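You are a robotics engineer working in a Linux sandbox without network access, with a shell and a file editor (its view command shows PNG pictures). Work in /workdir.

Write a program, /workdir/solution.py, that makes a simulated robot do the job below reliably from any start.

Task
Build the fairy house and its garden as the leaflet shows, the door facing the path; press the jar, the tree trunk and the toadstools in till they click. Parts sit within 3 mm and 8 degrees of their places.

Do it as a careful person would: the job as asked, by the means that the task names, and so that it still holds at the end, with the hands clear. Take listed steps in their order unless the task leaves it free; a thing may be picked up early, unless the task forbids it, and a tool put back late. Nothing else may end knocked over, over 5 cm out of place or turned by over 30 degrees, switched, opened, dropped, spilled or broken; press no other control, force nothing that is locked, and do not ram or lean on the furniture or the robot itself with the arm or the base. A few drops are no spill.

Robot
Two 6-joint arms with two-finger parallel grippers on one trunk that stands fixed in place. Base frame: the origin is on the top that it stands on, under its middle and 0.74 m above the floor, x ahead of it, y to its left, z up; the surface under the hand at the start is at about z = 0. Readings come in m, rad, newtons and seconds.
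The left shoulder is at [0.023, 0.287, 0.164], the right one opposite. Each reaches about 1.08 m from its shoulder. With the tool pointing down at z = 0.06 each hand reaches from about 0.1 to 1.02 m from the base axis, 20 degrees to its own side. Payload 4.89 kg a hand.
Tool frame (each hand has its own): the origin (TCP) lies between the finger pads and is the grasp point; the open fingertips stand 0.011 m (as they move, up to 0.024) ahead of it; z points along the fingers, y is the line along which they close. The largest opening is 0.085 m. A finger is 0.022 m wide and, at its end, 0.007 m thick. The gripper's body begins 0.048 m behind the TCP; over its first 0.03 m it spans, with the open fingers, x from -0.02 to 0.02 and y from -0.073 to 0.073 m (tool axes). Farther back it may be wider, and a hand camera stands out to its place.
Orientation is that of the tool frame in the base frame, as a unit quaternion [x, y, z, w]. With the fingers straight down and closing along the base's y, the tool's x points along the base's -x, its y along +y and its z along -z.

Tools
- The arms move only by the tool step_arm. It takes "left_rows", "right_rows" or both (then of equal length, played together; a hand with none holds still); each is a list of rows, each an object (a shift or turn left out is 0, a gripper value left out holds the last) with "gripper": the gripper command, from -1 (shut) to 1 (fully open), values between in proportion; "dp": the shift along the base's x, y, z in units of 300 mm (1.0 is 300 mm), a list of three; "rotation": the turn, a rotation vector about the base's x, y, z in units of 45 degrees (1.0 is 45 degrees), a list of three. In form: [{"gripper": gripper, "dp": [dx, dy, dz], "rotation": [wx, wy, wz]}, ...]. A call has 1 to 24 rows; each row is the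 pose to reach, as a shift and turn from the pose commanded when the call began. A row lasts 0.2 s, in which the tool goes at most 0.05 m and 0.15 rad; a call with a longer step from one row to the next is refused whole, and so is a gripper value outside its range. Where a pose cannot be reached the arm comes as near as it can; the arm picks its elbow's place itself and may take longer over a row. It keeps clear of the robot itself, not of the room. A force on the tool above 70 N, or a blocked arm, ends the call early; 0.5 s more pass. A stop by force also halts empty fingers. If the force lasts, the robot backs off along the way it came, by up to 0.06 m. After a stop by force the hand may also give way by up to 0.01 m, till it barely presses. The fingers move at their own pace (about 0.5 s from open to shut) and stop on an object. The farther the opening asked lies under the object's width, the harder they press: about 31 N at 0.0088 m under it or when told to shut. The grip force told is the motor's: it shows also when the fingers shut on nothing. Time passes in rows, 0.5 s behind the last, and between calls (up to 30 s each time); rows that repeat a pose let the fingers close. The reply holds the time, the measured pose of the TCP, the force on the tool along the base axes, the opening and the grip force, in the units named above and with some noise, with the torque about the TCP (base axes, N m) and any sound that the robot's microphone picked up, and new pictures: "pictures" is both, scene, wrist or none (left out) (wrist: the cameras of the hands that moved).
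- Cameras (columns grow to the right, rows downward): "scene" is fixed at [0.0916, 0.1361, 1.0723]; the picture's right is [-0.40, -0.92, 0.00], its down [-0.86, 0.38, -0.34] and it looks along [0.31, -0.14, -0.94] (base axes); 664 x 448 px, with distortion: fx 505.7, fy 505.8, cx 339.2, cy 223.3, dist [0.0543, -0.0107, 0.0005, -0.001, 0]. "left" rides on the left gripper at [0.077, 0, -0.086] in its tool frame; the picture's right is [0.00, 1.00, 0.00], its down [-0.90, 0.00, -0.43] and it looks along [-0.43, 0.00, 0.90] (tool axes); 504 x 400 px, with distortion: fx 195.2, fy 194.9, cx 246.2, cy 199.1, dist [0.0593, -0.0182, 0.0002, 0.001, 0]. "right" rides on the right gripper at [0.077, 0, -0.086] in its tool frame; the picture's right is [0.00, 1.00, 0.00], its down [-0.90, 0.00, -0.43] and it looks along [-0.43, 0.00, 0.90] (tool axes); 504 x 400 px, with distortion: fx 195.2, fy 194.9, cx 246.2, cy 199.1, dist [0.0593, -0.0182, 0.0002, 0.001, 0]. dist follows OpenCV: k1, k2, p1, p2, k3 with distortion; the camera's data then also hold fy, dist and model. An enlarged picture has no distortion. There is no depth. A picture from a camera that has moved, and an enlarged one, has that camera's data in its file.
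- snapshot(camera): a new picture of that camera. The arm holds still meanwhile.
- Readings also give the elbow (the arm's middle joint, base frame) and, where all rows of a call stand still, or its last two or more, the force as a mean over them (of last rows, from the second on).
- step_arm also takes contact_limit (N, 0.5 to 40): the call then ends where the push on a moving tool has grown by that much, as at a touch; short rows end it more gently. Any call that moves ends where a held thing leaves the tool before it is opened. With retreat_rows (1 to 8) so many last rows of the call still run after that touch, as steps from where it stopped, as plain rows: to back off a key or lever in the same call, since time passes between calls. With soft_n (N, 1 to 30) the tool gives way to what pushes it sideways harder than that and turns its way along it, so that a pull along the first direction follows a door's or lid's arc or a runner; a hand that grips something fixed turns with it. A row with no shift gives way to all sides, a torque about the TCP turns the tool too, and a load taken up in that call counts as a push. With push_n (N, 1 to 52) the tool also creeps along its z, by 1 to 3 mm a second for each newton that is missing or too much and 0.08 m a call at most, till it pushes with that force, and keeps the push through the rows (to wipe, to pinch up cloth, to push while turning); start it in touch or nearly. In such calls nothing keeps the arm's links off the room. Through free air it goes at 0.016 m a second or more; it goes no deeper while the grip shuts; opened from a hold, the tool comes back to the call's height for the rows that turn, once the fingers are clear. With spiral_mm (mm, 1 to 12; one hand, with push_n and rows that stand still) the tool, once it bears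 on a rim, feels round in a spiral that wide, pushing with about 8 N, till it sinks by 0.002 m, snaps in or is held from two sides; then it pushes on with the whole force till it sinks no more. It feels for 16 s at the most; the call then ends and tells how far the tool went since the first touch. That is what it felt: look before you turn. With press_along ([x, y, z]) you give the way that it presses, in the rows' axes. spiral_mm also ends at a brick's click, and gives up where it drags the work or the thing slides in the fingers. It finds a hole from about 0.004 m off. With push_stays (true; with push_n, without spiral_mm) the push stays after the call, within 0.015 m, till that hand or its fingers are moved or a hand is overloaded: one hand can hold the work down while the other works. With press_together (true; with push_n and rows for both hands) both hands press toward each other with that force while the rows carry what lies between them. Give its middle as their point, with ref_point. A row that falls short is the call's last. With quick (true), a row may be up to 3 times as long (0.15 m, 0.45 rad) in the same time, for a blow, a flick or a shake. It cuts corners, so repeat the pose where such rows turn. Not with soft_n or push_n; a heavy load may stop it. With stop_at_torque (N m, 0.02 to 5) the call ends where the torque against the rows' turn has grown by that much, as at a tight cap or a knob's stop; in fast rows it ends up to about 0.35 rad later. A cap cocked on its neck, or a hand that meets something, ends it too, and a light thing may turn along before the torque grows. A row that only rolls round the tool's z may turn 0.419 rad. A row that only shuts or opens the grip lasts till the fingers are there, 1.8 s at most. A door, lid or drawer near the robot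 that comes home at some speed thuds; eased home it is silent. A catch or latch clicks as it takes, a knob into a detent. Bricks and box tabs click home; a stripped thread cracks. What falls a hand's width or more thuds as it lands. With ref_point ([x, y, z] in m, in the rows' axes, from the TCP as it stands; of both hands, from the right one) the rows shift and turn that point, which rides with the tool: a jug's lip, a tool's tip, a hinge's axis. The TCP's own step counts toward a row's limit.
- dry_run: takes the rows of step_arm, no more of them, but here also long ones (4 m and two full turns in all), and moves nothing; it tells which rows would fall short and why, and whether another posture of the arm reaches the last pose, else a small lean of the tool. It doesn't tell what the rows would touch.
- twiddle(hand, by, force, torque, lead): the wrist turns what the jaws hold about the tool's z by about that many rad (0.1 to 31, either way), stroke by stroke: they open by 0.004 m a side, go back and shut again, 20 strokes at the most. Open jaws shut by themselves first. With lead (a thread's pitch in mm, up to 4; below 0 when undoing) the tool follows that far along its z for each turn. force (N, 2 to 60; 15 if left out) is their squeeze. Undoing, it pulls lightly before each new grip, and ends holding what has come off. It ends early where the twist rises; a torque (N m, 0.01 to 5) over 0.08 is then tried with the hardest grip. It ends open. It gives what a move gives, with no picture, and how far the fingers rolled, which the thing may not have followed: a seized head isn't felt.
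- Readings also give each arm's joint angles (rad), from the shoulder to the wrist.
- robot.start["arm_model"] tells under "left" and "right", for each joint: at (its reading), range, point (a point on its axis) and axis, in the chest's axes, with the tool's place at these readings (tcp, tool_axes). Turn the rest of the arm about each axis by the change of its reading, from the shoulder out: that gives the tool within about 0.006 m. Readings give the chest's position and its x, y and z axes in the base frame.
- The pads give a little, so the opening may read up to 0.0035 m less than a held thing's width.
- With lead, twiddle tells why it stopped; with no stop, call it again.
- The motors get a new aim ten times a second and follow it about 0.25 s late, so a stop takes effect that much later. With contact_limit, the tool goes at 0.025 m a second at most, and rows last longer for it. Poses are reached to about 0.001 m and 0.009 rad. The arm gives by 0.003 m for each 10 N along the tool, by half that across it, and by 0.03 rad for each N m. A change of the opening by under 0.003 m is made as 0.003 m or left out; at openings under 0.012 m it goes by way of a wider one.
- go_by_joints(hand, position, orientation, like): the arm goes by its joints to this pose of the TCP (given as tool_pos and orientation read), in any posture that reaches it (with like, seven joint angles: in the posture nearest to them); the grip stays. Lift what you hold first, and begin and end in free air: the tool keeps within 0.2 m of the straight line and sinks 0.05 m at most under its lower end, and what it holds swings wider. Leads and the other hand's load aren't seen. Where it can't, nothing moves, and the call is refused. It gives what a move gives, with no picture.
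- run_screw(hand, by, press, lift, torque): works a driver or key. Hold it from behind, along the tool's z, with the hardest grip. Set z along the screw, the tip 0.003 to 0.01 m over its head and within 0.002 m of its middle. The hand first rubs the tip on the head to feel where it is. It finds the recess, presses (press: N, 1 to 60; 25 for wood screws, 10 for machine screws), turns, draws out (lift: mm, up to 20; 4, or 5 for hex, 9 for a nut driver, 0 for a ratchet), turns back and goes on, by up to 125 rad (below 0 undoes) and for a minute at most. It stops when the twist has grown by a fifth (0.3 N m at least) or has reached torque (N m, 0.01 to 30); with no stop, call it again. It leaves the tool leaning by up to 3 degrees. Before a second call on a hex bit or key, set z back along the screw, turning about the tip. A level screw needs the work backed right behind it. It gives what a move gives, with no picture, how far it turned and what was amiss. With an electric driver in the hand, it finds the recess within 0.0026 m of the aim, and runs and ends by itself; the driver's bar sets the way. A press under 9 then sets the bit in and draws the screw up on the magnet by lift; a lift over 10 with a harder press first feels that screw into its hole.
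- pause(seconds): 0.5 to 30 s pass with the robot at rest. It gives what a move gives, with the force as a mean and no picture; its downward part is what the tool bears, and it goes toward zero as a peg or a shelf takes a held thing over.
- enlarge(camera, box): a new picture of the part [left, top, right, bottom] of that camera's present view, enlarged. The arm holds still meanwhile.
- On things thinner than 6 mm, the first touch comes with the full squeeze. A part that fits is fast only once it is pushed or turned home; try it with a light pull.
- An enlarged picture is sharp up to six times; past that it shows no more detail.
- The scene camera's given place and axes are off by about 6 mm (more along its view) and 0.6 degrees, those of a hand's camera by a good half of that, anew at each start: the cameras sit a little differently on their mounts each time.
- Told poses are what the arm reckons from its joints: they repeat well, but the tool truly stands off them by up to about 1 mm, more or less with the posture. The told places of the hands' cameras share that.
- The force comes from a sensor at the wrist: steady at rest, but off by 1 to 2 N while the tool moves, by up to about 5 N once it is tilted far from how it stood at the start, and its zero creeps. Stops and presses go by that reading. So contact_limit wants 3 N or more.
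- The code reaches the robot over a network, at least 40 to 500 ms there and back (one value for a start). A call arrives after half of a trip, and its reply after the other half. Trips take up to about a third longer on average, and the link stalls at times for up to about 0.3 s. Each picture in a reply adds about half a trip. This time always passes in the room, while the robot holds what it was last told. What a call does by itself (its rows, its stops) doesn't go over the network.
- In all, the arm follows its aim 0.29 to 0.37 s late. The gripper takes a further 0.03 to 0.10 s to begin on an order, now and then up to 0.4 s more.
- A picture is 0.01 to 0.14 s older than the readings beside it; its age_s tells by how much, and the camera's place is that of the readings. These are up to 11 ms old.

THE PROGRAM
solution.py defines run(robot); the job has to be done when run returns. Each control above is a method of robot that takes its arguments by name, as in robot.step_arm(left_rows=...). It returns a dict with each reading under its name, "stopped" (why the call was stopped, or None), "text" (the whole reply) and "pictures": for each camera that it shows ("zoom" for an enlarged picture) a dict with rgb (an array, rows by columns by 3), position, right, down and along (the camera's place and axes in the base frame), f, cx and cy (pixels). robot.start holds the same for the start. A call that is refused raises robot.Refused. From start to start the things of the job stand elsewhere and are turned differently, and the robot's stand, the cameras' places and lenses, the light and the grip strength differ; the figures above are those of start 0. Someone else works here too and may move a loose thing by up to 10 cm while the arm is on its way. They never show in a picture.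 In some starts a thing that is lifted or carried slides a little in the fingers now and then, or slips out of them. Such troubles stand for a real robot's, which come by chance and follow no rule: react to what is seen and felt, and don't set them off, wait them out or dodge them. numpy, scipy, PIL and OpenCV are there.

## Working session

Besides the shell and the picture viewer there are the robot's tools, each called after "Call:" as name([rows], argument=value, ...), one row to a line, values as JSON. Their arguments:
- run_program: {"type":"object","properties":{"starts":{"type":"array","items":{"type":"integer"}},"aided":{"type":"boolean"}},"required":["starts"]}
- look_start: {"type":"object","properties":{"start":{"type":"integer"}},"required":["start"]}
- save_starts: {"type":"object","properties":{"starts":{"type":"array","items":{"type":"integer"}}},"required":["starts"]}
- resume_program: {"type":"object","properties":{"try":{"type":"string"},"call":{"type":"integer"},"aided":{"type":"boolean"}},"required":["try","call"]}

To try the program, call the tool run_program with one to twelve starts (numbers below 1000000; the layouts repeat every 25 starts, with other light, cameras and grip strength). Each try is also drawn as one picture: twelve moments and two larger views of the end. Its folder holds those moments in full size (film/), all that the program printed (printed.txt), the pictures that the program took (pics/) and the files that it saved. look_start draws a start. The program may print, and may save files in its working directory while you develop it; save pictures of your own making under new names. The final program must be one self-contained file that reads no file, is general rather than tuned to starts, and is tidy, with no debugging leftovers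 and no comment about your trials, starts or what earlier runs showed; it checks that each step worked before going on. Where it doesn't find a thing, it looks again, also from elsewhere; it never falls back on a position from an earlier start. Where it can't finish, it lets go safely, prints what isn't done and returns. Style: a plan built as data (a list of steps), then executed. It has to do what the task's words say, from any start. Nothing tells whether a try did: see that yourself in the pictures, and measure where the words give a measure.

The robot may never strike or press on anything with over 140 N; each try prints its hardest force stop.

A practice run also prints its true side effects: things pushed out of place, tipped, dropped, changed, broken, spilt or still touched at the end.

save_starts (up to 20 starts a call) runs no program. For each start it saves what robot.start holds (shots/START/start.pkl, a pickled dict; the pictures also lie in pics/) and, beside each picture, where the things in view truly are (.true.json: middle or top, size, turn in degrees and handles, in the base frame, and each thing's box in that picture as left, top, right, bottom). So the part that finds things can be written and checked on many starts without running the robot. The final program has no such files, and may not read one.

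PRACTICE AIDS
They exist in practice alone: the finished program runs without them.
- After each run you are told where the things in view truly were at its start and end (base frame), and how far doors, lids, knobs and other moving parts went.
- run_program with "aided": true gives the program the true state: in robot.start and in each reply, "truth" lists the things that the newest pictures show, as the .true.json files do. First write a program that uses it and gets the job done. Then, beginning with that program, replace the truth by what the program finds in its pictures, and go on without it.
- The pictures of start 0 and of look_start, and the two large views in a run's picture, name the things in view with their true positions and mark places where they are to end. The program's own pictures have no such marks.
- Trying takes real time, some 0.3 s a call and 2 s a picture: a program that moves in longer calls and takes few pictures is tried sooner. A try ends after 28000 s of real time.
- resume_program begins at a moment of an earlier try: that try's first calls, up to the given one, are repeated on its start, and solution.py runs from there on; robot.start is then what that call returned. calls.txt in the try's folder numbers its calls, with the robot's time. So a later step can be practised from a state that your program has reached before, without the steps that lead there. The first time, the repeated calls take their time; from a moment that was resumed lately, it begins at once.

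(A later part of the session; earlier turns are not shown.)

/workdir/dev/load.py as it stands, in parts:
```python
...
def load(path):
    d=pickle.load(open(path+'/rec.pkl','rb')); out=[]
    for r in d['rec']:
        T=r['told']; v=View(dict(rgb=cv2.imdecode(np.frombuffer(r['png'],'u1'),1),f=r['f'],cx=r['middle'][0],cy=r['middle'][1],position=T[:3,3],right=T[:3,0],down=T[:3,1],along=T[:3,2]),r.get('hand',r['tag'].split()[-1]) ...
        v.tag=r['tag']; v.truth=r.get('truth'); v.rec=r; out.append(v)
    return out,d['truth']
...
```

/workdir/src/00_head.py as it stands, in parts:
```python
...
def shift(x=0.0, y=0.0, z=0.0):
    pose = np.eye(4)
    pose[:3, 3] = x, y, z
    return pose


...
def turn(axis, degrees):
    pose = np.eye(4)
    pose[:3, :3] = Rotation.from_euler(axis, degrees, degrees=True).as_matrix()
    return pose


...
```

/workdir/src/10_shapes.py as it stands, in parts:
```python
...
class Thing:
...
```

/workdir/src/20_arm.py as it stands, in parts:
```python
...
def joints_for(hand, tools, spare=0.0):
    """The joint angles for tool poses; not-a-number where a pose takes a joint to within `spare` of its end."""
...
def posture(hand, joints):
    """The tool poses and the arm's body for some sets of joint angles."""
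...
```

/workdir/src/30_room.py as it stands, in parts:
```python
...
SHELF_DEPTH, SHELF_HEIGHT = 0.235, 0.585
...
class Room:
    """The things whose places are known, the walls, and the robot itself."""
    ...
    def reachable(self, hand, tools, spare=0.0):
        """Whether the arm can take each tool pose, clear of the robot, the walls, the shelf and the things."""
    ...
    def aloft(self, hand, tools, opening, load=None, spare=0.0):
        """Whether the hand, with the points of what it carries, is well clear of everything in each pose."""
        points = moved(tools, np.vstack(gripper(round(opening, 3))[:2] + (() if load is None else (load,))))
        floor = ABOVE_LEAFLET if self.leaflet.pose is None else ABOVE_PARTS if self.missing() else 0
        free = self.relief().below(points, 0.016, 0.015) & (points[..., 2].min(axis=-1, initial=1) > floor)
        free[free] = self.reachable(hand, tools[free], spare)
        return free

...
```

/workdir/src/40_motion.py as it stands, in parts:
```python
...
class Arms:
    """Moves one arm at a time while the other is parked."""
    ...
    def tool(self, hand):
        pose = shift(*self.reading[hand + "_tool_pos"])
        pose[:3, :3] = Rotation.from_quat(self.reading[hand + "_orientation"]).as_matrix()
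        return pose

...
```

```bash
cd /workdir; cat src/80_handle.py
```

```text
# ---------------------------------------------------------------- picking up, putting down and pressing

LIGHT_PUSH, FIRM_PUSH, CLICK_PUSH = 9, 17, 40       # newtons
HOLDING = 6                                         # the least grip force on a part, in newtons
DOWN, ON_THE_RIM = 0.003, 0.0085                    # heights above its seat up to which a part is down, or in its hole
ASTRAY = 0.005                                      # a part that sinks farther from its hole is only tipping over
EMPTY = 0.003                                       # fingers that shut farther hold nothing
STEEP_ENOUGH = 55                                   # degrees from the vertical, up to which a view shows the slab well


class Hands:
    """Handles one part at a time.  A grip is the tool's pose in the frame of the part."""

    def __init__(self, finder):
        self.finder, self.arms, self.room = finder, finder.arms, finder.room
        self.grip = None

    def approach(self, hand, tool, opening):
        """Sets the fingers and brings the hand to hover over a pose."""
        self.arms.take(hand)
        self.arms.grip(hand, opening)
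        self.arms.go(hand, self.room.hover(hand, tool, opening))

    def line_up(self, hand, tool):
        self.arms.straight(hand, raised(tool, self.arms.tool(hand)[2, 3]))

    def rise(self, hand):
        tool = self.arms.tool(hand)
        self.arms.straight(hand, self.room.hover(hand, tool, self.arms.opening(hand), self.arms.load), 0.012)

    def hold(self, thing, grip):
        self.room.held, self.grip, thing.pose, thing.built = thing, grip, None, False
        self.arms.load = moved(inv(grip), thing.points[::max(1, len(thing.points) // 250)])

    def let_go(self, hand, opening):
        thing, pose = self.room.held, self.arms.tool(hand) @ inv(self.grip)
        self.arms.grip(hand, opening)
        thing.pose, self.room.held, self.arms.load = pose, None, None
        self.rise(hand)

    def still_holds(self, hand):
        """Feels whether the part is still between the fingers, and notes it as lost if it is not."""
        self.arms.grip(hand, 0)
        if self.arms.opening(hand) < EMPTY:
            self.room.held.trail += (self.arms.tool(hand)[:3, 3],)
            self.room.held, self.arms.load = None, None
        return self.room.held is not None

    def get_clear(self):
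        """After a setback: puts down what the hand may still hold, right where it is, and lifts the hand."""
        hand = self.arms.active
        if self.room.held and self.still_holds(hand):
            tool = self.arms.tool(hand)
            self.arms.lower(hand, shift(z=-moved(tool, self.arms.load)[:, 2].min()) @ tool)
            self.let_go(hand, self.arms.opening(hand) + 0.008)
        elif hand:
            self.rise(hand)

    def straddle(self, thing, move):
        """Lowers the open fingers round a part; if they meet something, it is taken to lie a little to one side."""
        pose, closing_line = thing.pose, (thing.pose @ move.grip)[:3, 1]
        for aside in (0, 0.0015, -0.0015):
            tool = shift(*aside * closing_line) @ pose @ move.grip
            self.line_up(move.hand, tool)
            if self.arms.lower(move.hand, tool) < 0.002:
                thing.pose = tool @ inv(move.grip)
                return
            self.rise(move.hand)
        raise Setback(f"the fingers met something on their way to the {thing.name}")

    def pick_up(self, thing, move, firmly=True):
        hand, narrowest, widest = move.hand, max(move.family.width - 0.005, 0), move.family.width + 0.0025
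        self.approach(hand, thing.pose @ move.grip, move.pick_opening)
        self.finder.track(thing, hand, thing.centre, thing.radius + 0.015)
        self.straddle(thing, move)
        self.arms.grip(hand, 0 if firmly else narrowest)
        width = self.arms.opening(hand)
        if not narrowest < width < widest or self.arms.reading[hand + "_gripper_force"] < HOLDING:
            self.arms.grip(hand, move.pick_opening)
            raise Setback(f"the fingers closed to {width / MM:.0f} mm on the {thing.name}, which is not as planned")
        thing.trail = (thing.centre,)
        self.hold(thing, inv(thing.pose) @ self.arms.tool(hand))

    def transfer(self, thing, move, step=None):
        """Carries out a move.  `step` is the step of the plan, if the move ends in the part's seat."""
        self.pick_up(thing, move, firmly=step is not None or thing.kind == "jar")
        hand, picked_at = move.hand, self.arms.tool(move.hand)
        try:
            self.rise(hand)
            self.seat(thing, move, step) if step else self.set_down(thing, move, move.end)
        except Setback:
            if self.still_holds(hand):
                self.set_down(thing, move, picked_at @ inv(self.grip))
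                self.let_go(hand, move.pick_opening)
            raise
        self.let_go(hand, move.put_opening)

    def adjust(self, thing, move):
        """Carries out a small move without taking the part out of its hole."""
        change = move.end @ inv(thing.pose)
        self.pick_up(thing, move)
        here = self.arms.tool(move.hand)
        target = change @ here
        target[2, 3] = here[2, 3]
        self.arms.run(move.hand, line(here, target, MM), contact_limit=2 * TOUCH)
        self.let_go(move.hand, move.put_opening)

    def shove(self, thing, hand, start, end):
        """Pushes a part along with the shut fingertips."""
        self.approach(hand, start, 0)
        if self.arms.lower(hand, start) > 0.002:
            raise Setback(f"the fingers met something on their way to the {thing.name}")
        self.arms.run(hand, line(start, end, 0.004), contact_limit=TOUCH)
        reached = self.arms.tool(hand)
        thing.pose = shift(*unit(gap(start, end)[0]) * max(0, norm(gap(start, reached)[0]) - 0.009)) @ thing.pose
        self.arms.straight(hand, line(reached, start, 0.004)[0])
        self.rise(hand)

    def bring(self, thing, move, end):
        """Hovers with a part over a pose."""
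        self.arms.go(move.hand, self.room.hover(move.hand, end @ self.grip, move.put_opening, self.arms.load))
        if self.arms.opening(move.hand) < EMPTY:
            raise Setback(f"the {thing.name} has slipped out of the fingers")

    def set_down(self, thing, move, end):
        self.bring(thing, move, end)
        self.line_up(move.hand, end @ self.grip)
        self.arms.lower(move.hand, shift(z=-0.001) @ end @ self.grip)

    def seat(self, thing, move, step):
        """Takes the part in the hand to its seat and puts it in.  A small slide is at first only partly believed."""
        hand, slab, host = move.hand, self.room.slab, self.room.things[step.host]
        end, by_the_head = move.end.copy(), thing.kind == "bird" and move.family.width <= HEAD_AND_BEAK
        drop = (inv(slab.pose) @ end)[2, 3] - step.height * MM
        for small in (0 if by_the_head else max(0.0045, 0.15 * thing.radius), 0):
            self.bring(thing, move, end)
            seen = self.finder.in_hand(thing, hand, self.grip, by_the_head)
            if norm(gap(inv(seen), inv(self.grip))[0]) > small:
                self.hold(thing, seen)
                self.bring(thing, move, end)
            else:
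                self.hold(thing, inv(between(inv(self.grip), inv(seen), [1 / 3])[0]))
            held = [replace(thing, pose=self.arms.tool(hand) @ inv(self.grip))]
            if host is not slab or angle((self.arms.tool(hand) @ CAMERA)[:3, 3] - end[:3, 3], UP) < STEEP_ENOUGH:
                self.finder.track(host, hand, end[:3, 3], 0.09 if host is slab else host.radius + 0.015, held)
            end[:2, 3] = end[:2, 3] if host is slab else host.top[:2]
            target = end @ self.grip
            if not self.room.finger_room(hand, shift(z=0.006) @ target[None], move.family.width, spare=0)[0]:
                raise Setback(f"the {thing.name} has slid too far for its seat")
            self.line_up(hand, target)
            if self.insert(thing, hand, target, drop, step.clicks and drop < MM):
                return
            self.rise(hand)
        raise Setback(f"the {thing.name} does not go into its seat")

    def insert(self, thing, hand, target, drop, clicks):
        """Lowers a part into its hole, feeling for it if need be, and tells whether it went in."""
        arms, clicks_before = self.arms, self.arms.clicks

        def short():
            return arms.above(hand, target) if arms.clicks == clicks_before else 0.0

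        arms.lower(hand, shift(z=-0.001 - drop) @ target)
        if short() > DOWN:
            arms.press(hand, LIGHT_PUSH, short())
        if short() > ON_THE_RIM:
            arms.feel_for_hole(hand)
            if norm(gap(arms.tool(hand), target)[0][:2]) > ASTRAY:
                return False
        if short() > (ON_THE_RIM if clicks else DOWN):
            arms.press(hand, FIRM_PUSH, short())
        if clicks and arms.clicks == clicks_before and short() < ON_THE_RIM:
            arms.press(hand, CLICK_PUSH, short() + 0.003)
        thing.clicked = clicks and arms.clicks > clicks_before
        return short() < ON_THE_RIM

    def press_home(self, thing):
        """Presses on top of a part with the shut fingertips."""
        tools = np.array([shift(*thing.top) @ tool_facing(yaw, pitch) @ shift(z=-fingertip(0))
                          for pitch in (0, -15, 15) for yaw in sorted(range(-180, 180, 15), key=abs)])
        for hand in sorted(PARKED, key=lambda hand: hand != self.arms.active):
            for tool in tools[self.room.finger_room(hand, shift(z=-0.008) @ tools, 0, thing) > 0][:1]:
                self.approach(hand, tool, 0)
                if self.arms.lower(hand, shift(z=-0.002) @ tool) > ON_THE_RIM:
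                    raise Setback(f"the fingers met something on their way to the {thing.name}")
                self.arms.press(hand, CLICK_PUSH, 0.012)
                thing.clicked = True
                return self.rise(hand)
        raise Setback(f"the fingers cannot press on the {thing.name}")
```

```bash
cd /workdir; cat src/70_find.py; cat dev/s24.py; cat dev/s41.py
```

```text
# ---------------------------------------------------------------- keeping track of the things

SURE, LIKELY = 0.5, 0.34                 # scores of a match
CONVINCING = 0.62                        # merit of a match
SIDES = {"left": 1, "right": -1}
TABLE_MIDDLE = np.array([0.4, 0.05, 0.0])
MOUNT_PLAY = np.array([0.003] * 3 + [0.006] * 3)
LEVEL_NUDGE = np.array([0.003, 0.003, 1e-4, 1e-6, 1e-6, 0.03])
SLIDE = np.array([0.003, 0.0003, 0.003, 0.015, 0.15, 0.03])
SWIVEL = np.array([0.001, 0.0005, 0.001, 0.1, 0.05, 0.15])
SEARCH_ORDER = ["roof", "crown", "arch", "trunk", "pot", "bird", "yellow toadstool", "red toadstool", "jar", "candle",
                "fence"]


class Finder:
    """Keeps the poses of the things in the room up to date."""

    def __init__(self, eyes):
        self.eyes, self.arms, self.room = eyes, eyes.arms, eyes.room

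    def hand_for(self, place):
        beside = place[1] - (TABLE_MIDDLE if self.room.slab.pose is None else self.room.slab.centre)[1]
        return self.arms.active if self.arms.active and abs(beside) < 0.13 else "left" if beside >= 0 else "right"

    def sweep(self, place, radius, distance, count, taken=(), **wishes):
        """Pictures of a place from several sides."""
        views = []
        for _ in range(count):
            hand = self.hand_for(place)
            views.append(self.eyes.look(hand, place, radius, distance, taken=[*taken, *views], **wishes))
        return views

    def find_support(self, thing, views, place, span, least=CONVINCING):
        others = [other for other in self.room.known(thing) if not other.built]
        match = pinpoint(thing, best_views(views, place, 5), others, place, span, Relief([]), 4)
        if match.merit > least:
            self.move(thing, match.pose)
        return match.merit > least

    def move(self, thing, pose):
        """Notes a new pose; what is built on the slab goes with it."""
        for part in self.room.parts:
            if thing is self.room.slab and part.built:
                part.pose = pose @ inv(thing.pose) @ part.pose
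        thing.pose = pose

    def find_slab(self):
        """Finds the slab and the leaflet from high up; the more pictures there are, the paler the leaflet may be."""
        views, slab = [], self.room.slab
        for across, least in ((0, CONVINCING), (0.12, 0.55), (-0.12, 0.45)):
            views += self.sweep(TABLE_MIDDLE + (0, across, 0), 0.34, 0.42, 2, views, lean=14)
            if (self.find_support(slab, views, TABLE_MIDDLE, 0.24)
                    and self.find_support(self.room.leaflet, views, slab.centre + (0.2, 0, 0), 0.2, least)):
                return views
        raise Setback("the slab and the leaflet are not to be seen")

    def check_slab(self):
        """Measures the slab's pose anew, and gives the pictures."""
        slab = self.room.slab
        views = self.sweep(slab.centre + 0.02 * UP, 0.15, 0.32, 3)
        fit = refine(slab, slab.pose, views, self.room.known(slab), FLATLY)
        if fit.support > 0.45:
            self.move(slab, fit.pose)
        elif not self.find_support(slab, views, slab.centre, 0.13):
            raise Setback("the slab is not to be seen")
        return views

    def calibrate(self, hand):
        """Measures how a camera sits on its hand, from pictures of the slab with the hand turned several ways."""
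        slab, views = self.room.slab, []
        for yaw, azimuth in ((-70, 90), (0, 180), (70, 270), (0, 0)):
            eyes = [slab.centre + distance * direction(azimuth, lean) for lean in (14, 0) for distance in (0.27, 0.31)]
            facing = tool_facing(yaw + 25 * SIDES[hand]) @ shift(*-CAMERA[:3, 3])
            tools = np.array([shift(*eye) @ facing for eye in eyes])
            for tool in tools[self.room.aloft(hand, tools, WIDEST, spare=SPARE)][:1]:
                self.arms.go(hand, tool)
                views.append(self.eyes.shoot(hand, slab.centre, 0.13))
        if len(views) < 2 or not self.find_support(slab, views, slab.centre, 0.04):
            raise Setback("the slab is not where it was")
        reaches = (7, 6, 4, 3, 2, 1.2, 0.8, 0.8)
        fit = refine(slab, slab.pose, views, [], FLATLY, reaches=reaches, mount_leeway=MOUNT_PLAY)
        if fit.support < 0.45:
            raise Setback("the pictures of the slab do not agree")
        slab.pose, self.eyes.mounts[hand] = fit.pose, self.eyes.mounts[hand] @ fit.mount
        return views

    def map_the_table(self):
        """Finds the slab, the leaflet, the two boards and all parts."""
        views, slab, leaflet, beside = self.find_slab(), self.room.slab, self.room.leaflet, {}
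        for hand, side in SIDES.items():
            views += self.calibrate(hand)
            beside[hand] = slab.centre + (-0.03, 0.27 * side, 0)
            views += self.sweep(beside[hand], 0.2, 0.38, 3)
        views += self.sweep(slab.centre, 0.2, 0.38, 2)
        for view in views:
            view.camera = view.told @ self.eyes.mounts[view.hand]
        leaflet.pose = refine(leaflet, leaflet.pose, views, [slab], FLATLY, reaches=(8, 5, 3, 2)).pose
        for hand, place in beside.items():
            board = self.room.things[hand + " board"]
            if not (self.find_support(board, views, place, 0.15)
                    or self.find_support(board, self.sweep(place, 0.3, 0.42, 3, views), place, 0.25)):
                raise Setback(f"the {board.name} is not to be seen")
        self.search(views, slab.centre, 0.6)
        self.search_everywhere(views)

    def search(self, views, place, span):
        """Looks for the missing parts in some pictures, and goes closer where these leave a doubt."""
        room = self.room
        for least, kind in product((SURE, LIKELY), SEARCH_ORDER):
            wanted = [part for part in room.missing() if part.kind == kind]
            for hunch in hunches(wanted[0], views, room.known(), place, span, 3 + 2 * len(wanted)) if wanted else ():
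                match = pinpoint(wanted[0], best_views(views, hunch), room.known(), hunch, 0.027, room.ground(hunch), 2)
                if match.score > least:
                    wanted[0].pose = match.pose
                    if least == SURE or self.examine(wanted[0]):
                        wanted.pop(0)
                if not wanted:
                    break

    def search_everywhere(self, taken=()):
        for ahead, across in product((0.05, -0.13), (-0.2, -0.4, 0, 0.2, 0.4)):
            if self.room.missing():
                place = self.room.slab.centre + (ahead, across, 0)
                with suppress(Setback):
                    self.search(self.sweep(place, 0.15, 0.32, 3, taken), place, 0.2)

    def examine(self, thing):
        """Looks closely at a part where it is thought to be, and tells whether it is there."""
        place, others, jar = thing.centre, self.room.known(thing), thing.kind == "jar"
        views, lean = [], 45 if jar else 27

        def look(count):
            views.extend(self.sweep(place, thing.radius + 0.022, 0.22, count, views, thing=thing, lean=lean))

        for count in (2, 1):
            look(count)
            match = pinpoint(thing, views, others, place, 0.02, self.room.ground(place), guesses=[thing.pose])
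            if not 0.25 < match.score < SURE + 0.05:
                break
        if match.score < LIKELY + 0.06:
            thing.pose, thing.trail = None, (place,)
            return False
        pose = match.pose
        if thing.kind == "bird":
            pose = refine(thing, pose @ turn("z", beak_turn(thing, pose, views)), views, others).pose
            pose = pose @ turn("z", beak_turn(thing, pose, views))
        pose = self.room.settled(thing, thing.upright(pose))
        if jar:
            pose = max(pose, pose @ UPENDED, key=lambda way: stonework(way, views))
            while (door := door_turn(pose, views)) is None and pose[2, 2] > 0.99 and len(views) < 6:
                look(1)
            thing.facing_known = door is not None and pose[2, 2] > 0.99
            pose = pose @ turn("z", door or 0)
        thing.pose = pose
        return True

    def look_round(self, place):
        """Checks the loose parts near a place, and searches there for those that are missing."""
        views = self.sweep(place, 0.15, 0.32, 3)
        doubtful = {part: part.pose for part in self.room.parts
                    if part.pose is not None and not part.built and len(near := best_views(views, part.centre)) > 1
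                    and agreement(part, part.pose, near, self.room.known(part)) < 0.25}
        for part in doubtful:
            part.pose = None
        self.search(views, place, 0.22)
        for part, pose in doubtful.items():
            part.pose = pose if part.pose is None else part.pose

    def locate(self, thing):
        """Measures a part's pose, searching ever wider if it is not where it was."""
        if thing.pose is not None and self.examine(thing):
            return
        for place in [*thing.trail, None]:
            self.search_everywhere() if place is None else self.look_round(place * (1, 1, 0))
            if thing.pose is not None and self.examine(thing):
                return
        raise Setback(f"the {thing.name} is not to be seen")

    def track(self, thing, hand, place, radius, held=()):
        """Checks from where the hand is that a thing has not been moved, and corrects a part's place.

        A thing that the part in the hand hides is taken to be where it was.
        """
        view = self.eyes.shoot(hand, place, radius)
        others = [*self.room.known(thing), *held]
        fit = refine(thing, thing.pose, [view], others, LEVEL_NUDGE, reaches=(3, 2, 1.2, 0.8, 0.8))
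        if held and fit.hidden:
            return
        if fit.support < 0.35 or norm(moved(fit.pose, thing.middle)[0] - thing.centre) > 0.004:
            raise Setback(f"the {thing.name} is not where it was")
        thing.pose = thing.pose if thing is self.room.slab else fit.pose

    def in_hand(self, thing, hand, grip, by_the_head):
        """The tool's pose in the frame of the part that it holds, which may have slid from `grip`."""
        tool = self.arms.tool(hand)
        pose = tool @ inv(grip)
        view = self.eyes.shoot(hand, moved(pose, thing.middle)[0], thing.radius + 0.012)
        pads = tool @ shift(-0.008 * by_the_head, 0, fingertip(view.opening) - 0.007)
        fit = refine(thing, pose, [view], self.room.known(), SWIVEL if by_the_head else SLIDE, pads,
                     reaches=(4, 3, 2, 1.2, 0.8, 0.6))
        if fit.support < 0.35:
            raise Setback(f"the {thing.name} has slid in the fingers")
        seen = inv(fit.pose) @ tool
        return turn("z", heading(grip[:3, 1]) - heading(seen[:3, 1])) @ seen


from load import *
def loadsome(run,idx):
    R=pickle.load(open(f'/workdir/runs/{run}/rec.pkl','rb'))['rec']; out=[]
    for i in idx:
        r=R[i-1]; T=r['told']; v=View(dict(rgb=cv2.imdecode(np.frombuffer(r['png'],'u1'),1),f=r['f'],cx=r['middle'][0],cy=r['middle'][1],position=T[:3,3],right=T[:3,0],down=T[:3,1],along=T[:3,2]),r['hand'],inv(T)@r['camera'],r['tool'],r['opening']); v.rec=r; v.truth=r['truth']; out.append(v)
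    return out
def room_at(run,i):
    R=pickle.load(open(f'/workdir/runs/{run}/rec.pkl','rb'))['rec']
    return Room([Thing(n,k,p) for n,k,p in R[i-1]['things']])
if __name__=='__main__':
  ims=[]
  for run,idx in (('016_start2',(84,85)),('016_start2',(90,91)),('016_start13',(103,104))):
    V=loadsome(run,idx); room=room_at(run,idx[-1]+1); th=room.things['bird']; others=room.known(th); res=[]
    for roll in range(0,360,15):
        f=refine(th,th.pose@turn('z',roll),V,others,FREELY,reaches=np.geomspace(3,.8,7)); sc=agreement(th,f.pose,V,others)
        res.append((sc+.6*f.support,sc,f.support,heading(f.pose[2,:3]),f.pose))
    print(run,[t['yaw'] for t in V[-1].truth if 'bird' in t['name']],' '.join('%.2f/%.2f/%.0f'%r[1:4] for r in sorted(res,key=lambda r:-r[0])[:9]))
    best=max(res,key=lambda r:r[0])[-1]
    for v in V: ims.append(draw(v,th,best,others,(255,0,0),k=2)[200:600,300:700])
  montage(ims,3)
import re,glob,numpy as np,collections
D=collections.defaultdict(list)
for f in sorted(glob.glob('../runs/024*/log.txt')+glob.glob('../runs/016*/log.txt')):
    L=open(f).read().split('\n')
    for i,l in enumerate(L):
        m=re.search(r'in_hand (.*) pic \d+ sup (\S+) foot moved (\[.*?\]) rot (\d+) belief \| err (\[.*?\]) +seen \| err (\[.*?\]) true tilt (\d+)',l)
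        if m:
            rest='\n'.join(L[i+1:i+9]).split('examine')[0].split('in_hand')[0]
            sh=re.search(r'lower short (\S+)',rest)
            D[m[1].split()[-1]].append((*eval(m[5]),*eval(m[6]),*eval(m[3]),int(m[7]),'spiral' in rest,float(sh[1]) if sh else -1))
            if 'spiral' in rest: print(f[8:19],l[:175], sh and sh[1])
for k,v in D.items():
    v=np.array(v); b,s=v[:,:2],v[:,3:5]; ok=np.linalg.norm(v[:,6:9],axis=1)<4.5
    r=lambda a:'%.2f'%np.sqrt((a[ok]**2).sum(1).mean())
    print(k,len(v),ok.sum(),'belief',r(b),'seen',r(s),'avg',r((b+s)/2),'spirals',v[:,10].sum(),'tilt',v[:,9].mean().round(1))
```

```bash
cd /workdir; grep -v hunch runs/028_start66/log.txt | cut -c1-200 | head -60; cat runs/028_start66/printed.txt | head -30; cat dev/rec.py
```

```text
  17.2   ! calibrate there is no free way for the arm
  17.2   ! map_the_table there is no free way for the arm
  17.2   ! find_slab there is no free way for the arm
  17.2   ! map_the_table there is no free way for the arm
  17.2   ! find_slab there is no free way for the arm
  17.2   ! map_the_table there is no free way for the arm
Stopped: there is no free way for the arm. Not done: candle, jar, yellow toadstool, front red toadstool, back red toadstool, tree trunk, tree crown, bird, roof, chimney pot, left side fence, left front fence, right front fence, right side fence, arch
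2 pictures, t 17.2 cpu 7


# ---- dev only: recording
import sys, pickle, time, traceback
REC=[]; PR=[]; XY=[]; STATE={'robot':None,'tag':'','truth':None,'b':None}
def log(*a):
    b=STATE['b']; print('%6.1f'%b.arms.reading['t'],*a,file=LOG,flush=True)
def V6(T): return np.r_[T[:3,3]*1000,np.degrees(cv2.Rodrigues(T[:3,:3])[0][:,0])].round(1).tolist()
def desc(th,pose=None):
    pose=th.pose if pose is None else pose
    if pose is None: return 'None'
    return '%s tilt %.0f dir %.0f yaw %.0f'%((moved(pose,th.middle)[0]*1000).round(1).tolist(),angle(pose[:3,2],UP),heading(pose[:3,2]),heading(pose[:3,0]))
KINDS={'garden slab':'slab','small electric candle':'candle','spotted roof':'roof','chimney pot':'pot','tree crown':'crown','little bird':'bird','picket fence':'fence','garden arch':'arch','cottage jar':'jar','tree trunk':'trunk','toadstool':'red toadstool'}
def truth_things(truth):
    out=[]
    for t in truth:
        if t['name'] in KINDS:
            th=Thing(KINDS[t['name']],KINDS[t['name']]); R=turn('z',float(t['yaw']))@turn('x',float(t['tilt'])); th.pose=shift(*t['centre'])@R@shift(*-th.middle); out.append(th)
    return out
def vs_truth(th,pose=None):
    pose=th.pose if pose is None else pose
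    if pose is None or not STATE['truth']: return ''
    c=moved(pose,th.middle)[0]; L=[t for t in STATE['truth'] if KINDS.get(t['name'],'').split()[-1:]==th.kind.split()[-1:]]
    if not L: return '| not in truth'
    t=min(L,key=lambda t:norm(c-t['centre'])); return '| err %s true tilt %s yaw %s'%(((c-t['centre'])*1000).round(1).tolist(),t['tilt'],t['yaw'])
class Spy:
    def __init__(s,r): s.r=r; s.start=r.start; s.Refused=r.Refused; s.n=0
    def enlarge(s,**k):
        s.n+=1; o=s.r.enlarge(**k); STATE['truth']=o.get('truth'); return o
    def step_arm(s,**k):
        if STATE['b'].arms.reading['t']>2300: raise TimeoutError
        s.n+=1; o=s.r.step_arm(**k); h='left' if 'left_rows' in k else 'right'
        extra=[l[:110] for l in o.get('text','').split('\n') if l.startswith(('heard','the ')) ]
        if STATE['tag'].startswith('press '): PR.append('%.1f/%s%s'%(o[h+'_tool_pos'][2]*1000,','.join('%.0f'%x for x in np.array(o[h+'_force'])-STATE['b'].arms.idle_force),' SNAP' if extra else '')); XY.append(o[h+'_tool_pos'][:2])
        if o['stopped'] or extra and not STATE['tag'].startswith('press ') or 'push_n' in k: print('%6.1f'%o['t'],'   #%d'%s.n,{a:b for a,b in k.items() if 'rows' not in a and a!='press_along'},np.round(np.array(o[h+'_tool_pos'])*1000,1).tolist(),o[h+'_force'],o[h+'_width'],(o['stopped'] or '').replace('the force on the tool changed by as much as was asked','touch')[7:100],extra,file=LOG,flush=True)
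        return o
def wrap(cls,name,before=None,after=None):
    f=getattr(cls,name)
    def g(self,*a,**k):
        old=STATE['tag']; STATE['tag']=name+' '+(a[0].name if a and hasattr(a[0],'name') else '') if name not in('shoot','lower','grip') else old
        if before: before(self,*a,**k)
        try: r=f(self,*a,**k)
        except Setback as e: log('  !',name,e); raise
        finally: STATE['tag']=old
        if after: after(self,r,*a,**k)
        return r
    setattr(cls,name,g)
def _shot(self,v,*a,**k):
    REC.append(dict(tag=STATE['tag'],hand=v.hand,png=cv2.imencode('.png',v.rgb)[1].tobytes(),f=v.focal,middle=v.middle,told=v.told,camera=v.camera,tool=v.tool,opening=v.opening,truth=STATE['truth'],t=self.arms.reading['t'],n=self.robot.n,things=[(t.name,t.kind,None if t.pose is None else t.pose.copy()) for t in self.room.things.values()]))
wrap(Eyes,'shoot',after=_shot)
LAST={}
_pin,_ref=pinpoint,refine
def pinpoint(*a,**k):
    m=_pin(*a,**k); LAST['score']=m.score
    if STATE['tag'].startswith(('search','find_support')): log('    hunch',a[0].kind,'%.2f'%m.score,desc(a[0],m.pose) if m.pose is not None else None)
    return m
def refine(*a,**k):
    f=_ref(*a,**k); LAST['support']=f.support; LAST['fit']=f; LAST['from']=a[1]; return f
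wrap(Finder,'examine',after=lambda s,r,th:log('examine',th.name,'pic',len(REC),'%.2f'%LAST['score'],desc(th),th.facing_known,vs_truth(th)))
wrap(Finder,'track',after=lambda s,r,th,*a:log('track',th.name,'pic',len(REC),'sup %.2f'%LAST['support'],'moved',((th.centre-moved(LAST['from'],th.middle)[0])*1000).round(1).tolist(),vs_truth(th)))
wrap(Finder,'in_hand',after=lambda s,r,th,h,g,ro:log('in_hand',th.name,'pic',len(REC),'sup %.2f'%LAST['support'],'foot moved',((s.arms.tool(h)@inv(r)-s.arms.tool(h)@inv(g))[:3,3]*1000).round(1).tolist(),'rot %.0f'%norm(V6(inv(r)@g)[3:]),'belief',vs_truth(th,s.arms.tool(h)@inv(g)).split('true')[0],'seen',vs_truth(th,s.arms.tool(h)@inv(r))))
wrap(Finder,'calibrate',after=lambda s,r,h:log('calibrate',h,len(r),'sup %.2f'%LAST['support'],V6(s.eyes.mounts[h]),desc(s.room.slab),vs_truth(s.room.slab)))
for _n in('search','find_support','find_slab','look_round','search_everywhere'): wrap(Finder,_n)
wrap(Finder,'check_slab',after=lambda s,r:log('check_slab','sup %.2f'%LAST['support'],desc(s.room.slab),vs_truth(s.room.slab)))
wrap(Finder,'map_the_table',after=lambda s,r:[log('mapped',t.name,desc(t)) for t in s.room.things.values()])
def _plan(name):
    return lambda s,th,m,*a:log(name,th.name,'#%d'%s.arms.robot.n,m.hand,'cost %.1f'%m.cost,'w %.0f'%(m.family.width*1000),'open %.0f/%.0f'%(m.pick_opening*1000,m.put_opening*1000),'lean %.0f/%.0f'%tuple(angle((p@m.grip)[:3,2],-UP) for p in(th.pose,m.end)),'to',desc(th,m.end),'SEAT' if a and a[0] else '')
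wrap(Hands,'transfer',before=_plan('PLAN')); wrap(Hands,'adjust',before=_plan('ADJUST'))
_rc=Builder.recover
def _recover(self,step):
    if sys.exc_info()[0] is not Setback: log(traceback.format_exc())
    _rc(self,step)
Builder.recover=_recover
wrap(Arms,'lower',after=lambda s,r,h,p:log('  lower short %.1f'%(r*1000)))
wrap(Hands,'pick_up',after=lambda s,r,th,m,**k:log('  holding %.1f %.0f N'%(s.arms.opening(m.hand)*1000,s.arms.reading[m.hand+'_gripper_force'])))
wrap(Arms,'press',before=lambda s,h,f,t:(PR.clear(),XY.clear(),XY.append(s.tool(h)[:2,3]),PR.append('%.1f'%(s.tool(h)[2,3]*1000))),after=lambda s,r,h,f,t:log('  press',f,'%.1f:'%(t*1000),' '.join(PR),'drift',((np.array(XY[-1])-XY[0])*1000).round(1).tolist()))
wrap(Hands,'shove',before=lambda s,th,h,a,b:log('SHOVE',th.name,h,V6(a),V6(b)[:3]))
wrap(Hands,'press_home',before=lambda s,th:log('PRESS',th.name))
wrap(Builder,'build',after=lambda s,r,st:log('BUILT',st.name,(s.misfit(st)[1]*1000).round(1).tolist(),'%.1f'%s.misfit(st)[2],'cpu %.0f'%time.process_time()))
wrap(Builder,'inspect',after=lambda s,r:log('inspect',[x.name for x in r]))
_init=Builder.__init__
def _i(self,robot): _init(self,robot); STATE['b']=self
Builder.__init__=_i
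_run=run
def run(robot):
    global LOG
    LOG=open('log.txt','w')
    try: _run(Spy(robot))
    except Exception: traceback.print_exc(); print(traceback.format_exc(),file=LOG)
    finally: LOG.close(); pickle.dump(dict(rec=REC,truth=robot.start.get('truth')),open('rec.pkl','wb')); print(len(REC),'pictures, t',STATE['b'].arms.reading['t'],'cpu %.0f'%time.process_time())
```

```bash
cd /workdir/dev; cat > s51.py <<'E'
from s24 import *
R=pickle.load(open('/workdir/runs/028_start66/rec.pkl','rb'))
for r in R['rec']:
    print(r['hand'],r['t'],r['tool'][:3,3].round(3),r['tool'][:3,2].round(2),[ (t['name'],t.get('centre'),t.get('yaw')) for t in r['truth'] if 'leaf' in t['name']])
print([ (t['name'],t.get('centre'),t.get('yaw')) for t in R['truth'] if 'leaf' in t['name']])
r=R['rec'][-1]
room=Room([Thing(n,k,p) for n,k,p in r['things']])
class Rb: start={}
arms=Arms(Rb,room)
hand=r['hand']; tool=r['tool']
print(room.reachable(hand,tool[None]))
for x in (0.496,0.526,0.46):
    room.leaflet.pose=shift(x,0.063,0)@turn('z',-78+90)
    print(x,room.reachable(hand,tool[None]),room.aloft(hand,tool[None],0.085), room.leaflet.centre)
    b=posture(hand,joints_for(hand,tool[None]))[1]
    B=np.hstack(b)[0]; print((B[:,0]+B[:,3]).max(),(B[:,2]+B[:,3]).max(), [(round(x+r_,3),round(z+r_,3)) for x,y,z,r_ in B if z+r_>SHELF_HEIGHT])
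E
python3 s51.py; grep hunch ../runs/028_start66/log.txt; cat ../src/50_view.py | sed -n 50,115p
```

```text
left 13.9 [0.326 0.026 0.322] [ 0.    0.01 -1.  ] []
left 17.2 [ 0.36  -0.093  0.334] [ 0.19  0.17 -0.97] []
[]
[ True]
0.496 [ True] [ True] [0.48144618 0.13147033 0.1325    ]
0.43472627259143076 0.6296250085166148 [(np.float64(0.057), np.float64(0.595)), (np.float64(0.062), np.float64(0.627)), (np.float64(0.167), np.float64(0.622)), (np.float64(0.192), np.float64(0.621)), (np.float64(0.216), np.float64(0.62)), (np.float64(0.241), np.float64(0.62)), (np.float64(0.262), np.float64(0.616)), (np.float64(0.286), np.float64(0.615)), (np.float64(0.311), np.float64(0.615)), (np.float64(0.335), np.float64(0.614)), (np.float64(0.359), np.float64(0.613)), (np.float64(0.383), np.float64(0.613)), (np.float64(0.41), np.float64(0.61)), (np.float64(0.382), np.float64(0.61)), (np.float64(0.354), np.float64(0.61)), (np.float64(0.326), np.float64(0.61)), (np.float64(0.299), np.float64(0.61)), (np.float64(0.287), np.float64(0.61)), (np.float64(0.311), np.float64(0.61)), (np.float64(0.335), np.float64(0.609)), (np.float64(0.36), np.float64(0.608)), (np.float64(0.35), np.float64(0.628)), (np.float64(0.358), np.float64(0.588)), (np.float64(0.435), np.float64(0.63))]
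0.526 [ True] [ True] [0.51144618 0.13147033 0.1325    ]
0.43472627259143076 0.6296250085166148 [(np.float64(0.057), np.float64(0.595)), (np.float64(0.062), np.float64(0.627)), (np.float64(0.167), np.float64(0.622)), (np.float64(0.192), np.float64(0.621)), (np.float64(0.216), np.float64(0.62)), (np.float64(0.241), np.float64(0.62)), (np.float64(0.262), np.float64(0.616)), (np.float64(0.286), np.float64(0.615)), (np.float64(0.311), np.float64(0.615)), (np.float64(0.335), np.float64(0.614)), (np.float64(0.359), np.float64(0.613)), (np.float64(0.383), np.float64(0.613)), (np.float64(0.41), np.float64(0.61)), (np.float64(0.382), np.float64(0.61)), (np.float64(0.354), np.float64(0.61)), (np.float64(0.326), np.float64(0.61)), (np.float64(0.299), np.float64(0.61)), (np.float64(0.287), np.float64(0.61)), (np.float64(0.311), np.float64(0.61)), (np.float64(0.335), np.float64(0.609)), (np.float64(0.36), np.float64(0.608)), (np.float64(0.35), np.float64(0.628)), (np.float64(0.358), np.float64(0.588)), (np.float64(0.435), np.float64(0.63))]
0.46 [ True] [ True] [0.44544618 0.13147033 0.1325    ]
0.43472627259143076 0.6296250085166148 [(np.float64(0.057), np.float64(0.595)), (np.float64(0.062), np.float64(0.627)), (np.float64(0.167), np.float64(0.622)), (np.float64(0.192), np.float64(0.621)), (np.float64(0.216), np.float64(0.62)), (np.float64(0.241), np.float64(0.62)), (np.float64(0.262), np.float64(0.616)), (np.float64(0.286), np.float64(0.615)), (np.float64(0.311), np.float64(0.615)), (np.float64(0.335), np.float64(0.614)), (np.float64(0.359), np.float64(0.613)), (np.float64(0.383), np.float64(0.613)), (np.float64(0.41), np.float64(0.61)), (np.float64(0.382), np.float64(0.61)), (np.float64(0.354), np.float64(0.61)), (np.float64(0.326), np.float64(0.61)), (np.float64(0.299), np.float64(0.61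)), (np.float64(0.287), np.float64(0.61)), (np.float64(0.311), np.float64(0.61)), (np.float64(0.335), np.float64(0.609)), (np.float64(0.36), np.float64(0.608)), (np.float64(0.35), np.float64(0.628)), (np.float64(0.358), np.float64(0.588)), (np.float64(0.435), np.float64(0.63))]
  17.2     hunch slab 0.88 [276.8, 1.2, 16.0] tilt 0 dir -173 yaw -92
  17.2     hunch leaflet 0.37 [495.9, 63.2, 132.5] tilt 0 dir 53 yaw -78
        odds = (1 + off / 6) ** -4.5 / SPREADS.prod(axis=1)
        return (odds @ PASSES_FOR / odds.sum(axis=1, keepdims=True)).reshape(*rgb.shape[:-1], -1)


class Eyes:
    def __init__(self, robot, arms):
        self.robot, self.arms, self.room = robot, arms, arms.room
        self.mounts = {hand: np.eye(4) for hand in PARKED}

    def shoot(self, hand, target, radius):
        """An enlarged picture of the ball round a target, from where the hand is."""
        lens, tool = self.robot.start["pictures"][hand], self.arms.tool(hand)
        local = moved(inv(tool @ CAMERA), target)[0]
        half = np.clip(lens["f"] * radius / local[2], PICTURE[1] / 12, PICTURE[1] / 2) * PICTURE / PICTURE[1]
        middle = np.clip(local[:2] / local[2] * lens["f"] + (lens["cx"], lens["cy"]), half, PICTURE - half)
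        box = [int(round(edge)) for edge in (*(middle - half), *(middle + half))]
        picture = self.robot.enlarge(camera=hand, box=box)["pictures"]["zoom"]
        return View(picture, hand, self.mounts[hand], tool, self.arms.opening(hand))

    def viewpoint(self, hand, target, radius, distance, taken=(), lean=27, thing=None):
        """A free tool pose for seeing a target: from a new side, at about this lean, and with little travel."""
        sides = np.array(LEANS)
        cost = np.abs(angle(sides, UP) - lean) / 15 + 2 * self.room.whims(len(sides))
        for view in taken:
            cost = cost + np.maximum(0, 48 - angle(sides, view.eye - target)) / 6
        sight = target + sides[:, None] * np.arange(0.012, 0.25, 0.004)[:, None]
        cost = cost + 3 * sum(~self.room.relief(thing).below(sight, margin, 0) for margin in (0, 0.01))
        tools, costs = [], []
        for (way, way_cost), farther in product(zip(sides, cost), (0, 0.03, 0.06, 0.1)):
            cameras = shift(*(target + way * (distance + farther))) @ LOOKS @ shift(*-CAMERA[:3, 3])
            local = -way @ (cameras @ CAMERA)[:, :3, :3]
            spread = np.degrees(np.arctan(radius / (distance + farther)))
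            across, down = np.degrees(np.arctan2(local[:, :2], local[:, 2:])).T
            framed = (down + min(spread, 22) < 6) & (down > -32) & (np.abs(across) < max(40 - spread, 14))
            tools.append(cameras[framed])
            costs.append((way_cost + 20 * farther + np.abs(across) / 40 + np.abs(down + 14) / 40)[framed])
        tools, costs = np.concatenate(tools), np.concatenate(costs)
        travel = joints_for(hand, tools) - joints_for(hand, self.arms.tool(hand))
        costs = costs + np.nan_to_num(norm(travel, axis=1), nan=99) + angle(tools[:, :3, 2], -UP) / 40
        for best in islice(self.usable(hand, tools, np.argsort(costs), target, radius), 8):
            if self.arms.way(hand, self.arms.tool(hand), tools[best]) is not None:
                return tools[best], costs[best]
        return None, np.inf

    def usable(self, hand, tools, order, target, radius):
        """Goes through the numbers of the tool poses that are free and have the target in sight."""
        for batch in np.array_split(order, len(order) // 50 + 1):
            for opening in (WIDEST, 0):
                batch = batch[self.room.aloft(hand, tools[batch], opening, spare=SPARE)]
            if len(batch):
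                yield from batch[self.room.in_sight(hand, tools[batch], target, radius)]

    def look(self, hand, target, radius, distance=0.22, **wishes):
        """Goes to a viewpoint and takes a picture; the other hand takes over if this one cannot get there."""
        tool, cost = self.viewpoint(hand, target, radius, distance, **wishes)
        if cost > 9:
            other_tool, other_cost = self.viewpoint(OTHER[hand], target, radius, distance, **wishes)
            if other_cost + 4 < cost:
                hand, tool = OTHER[hand], other_tool
        if tool is None:
            raise Setback("no camera can be brought to see the place")
        self.arms.go(hand, tool)
        self.arms.grip(hand, WIDEST)
        return self.shoot(hand, target, radius)
```

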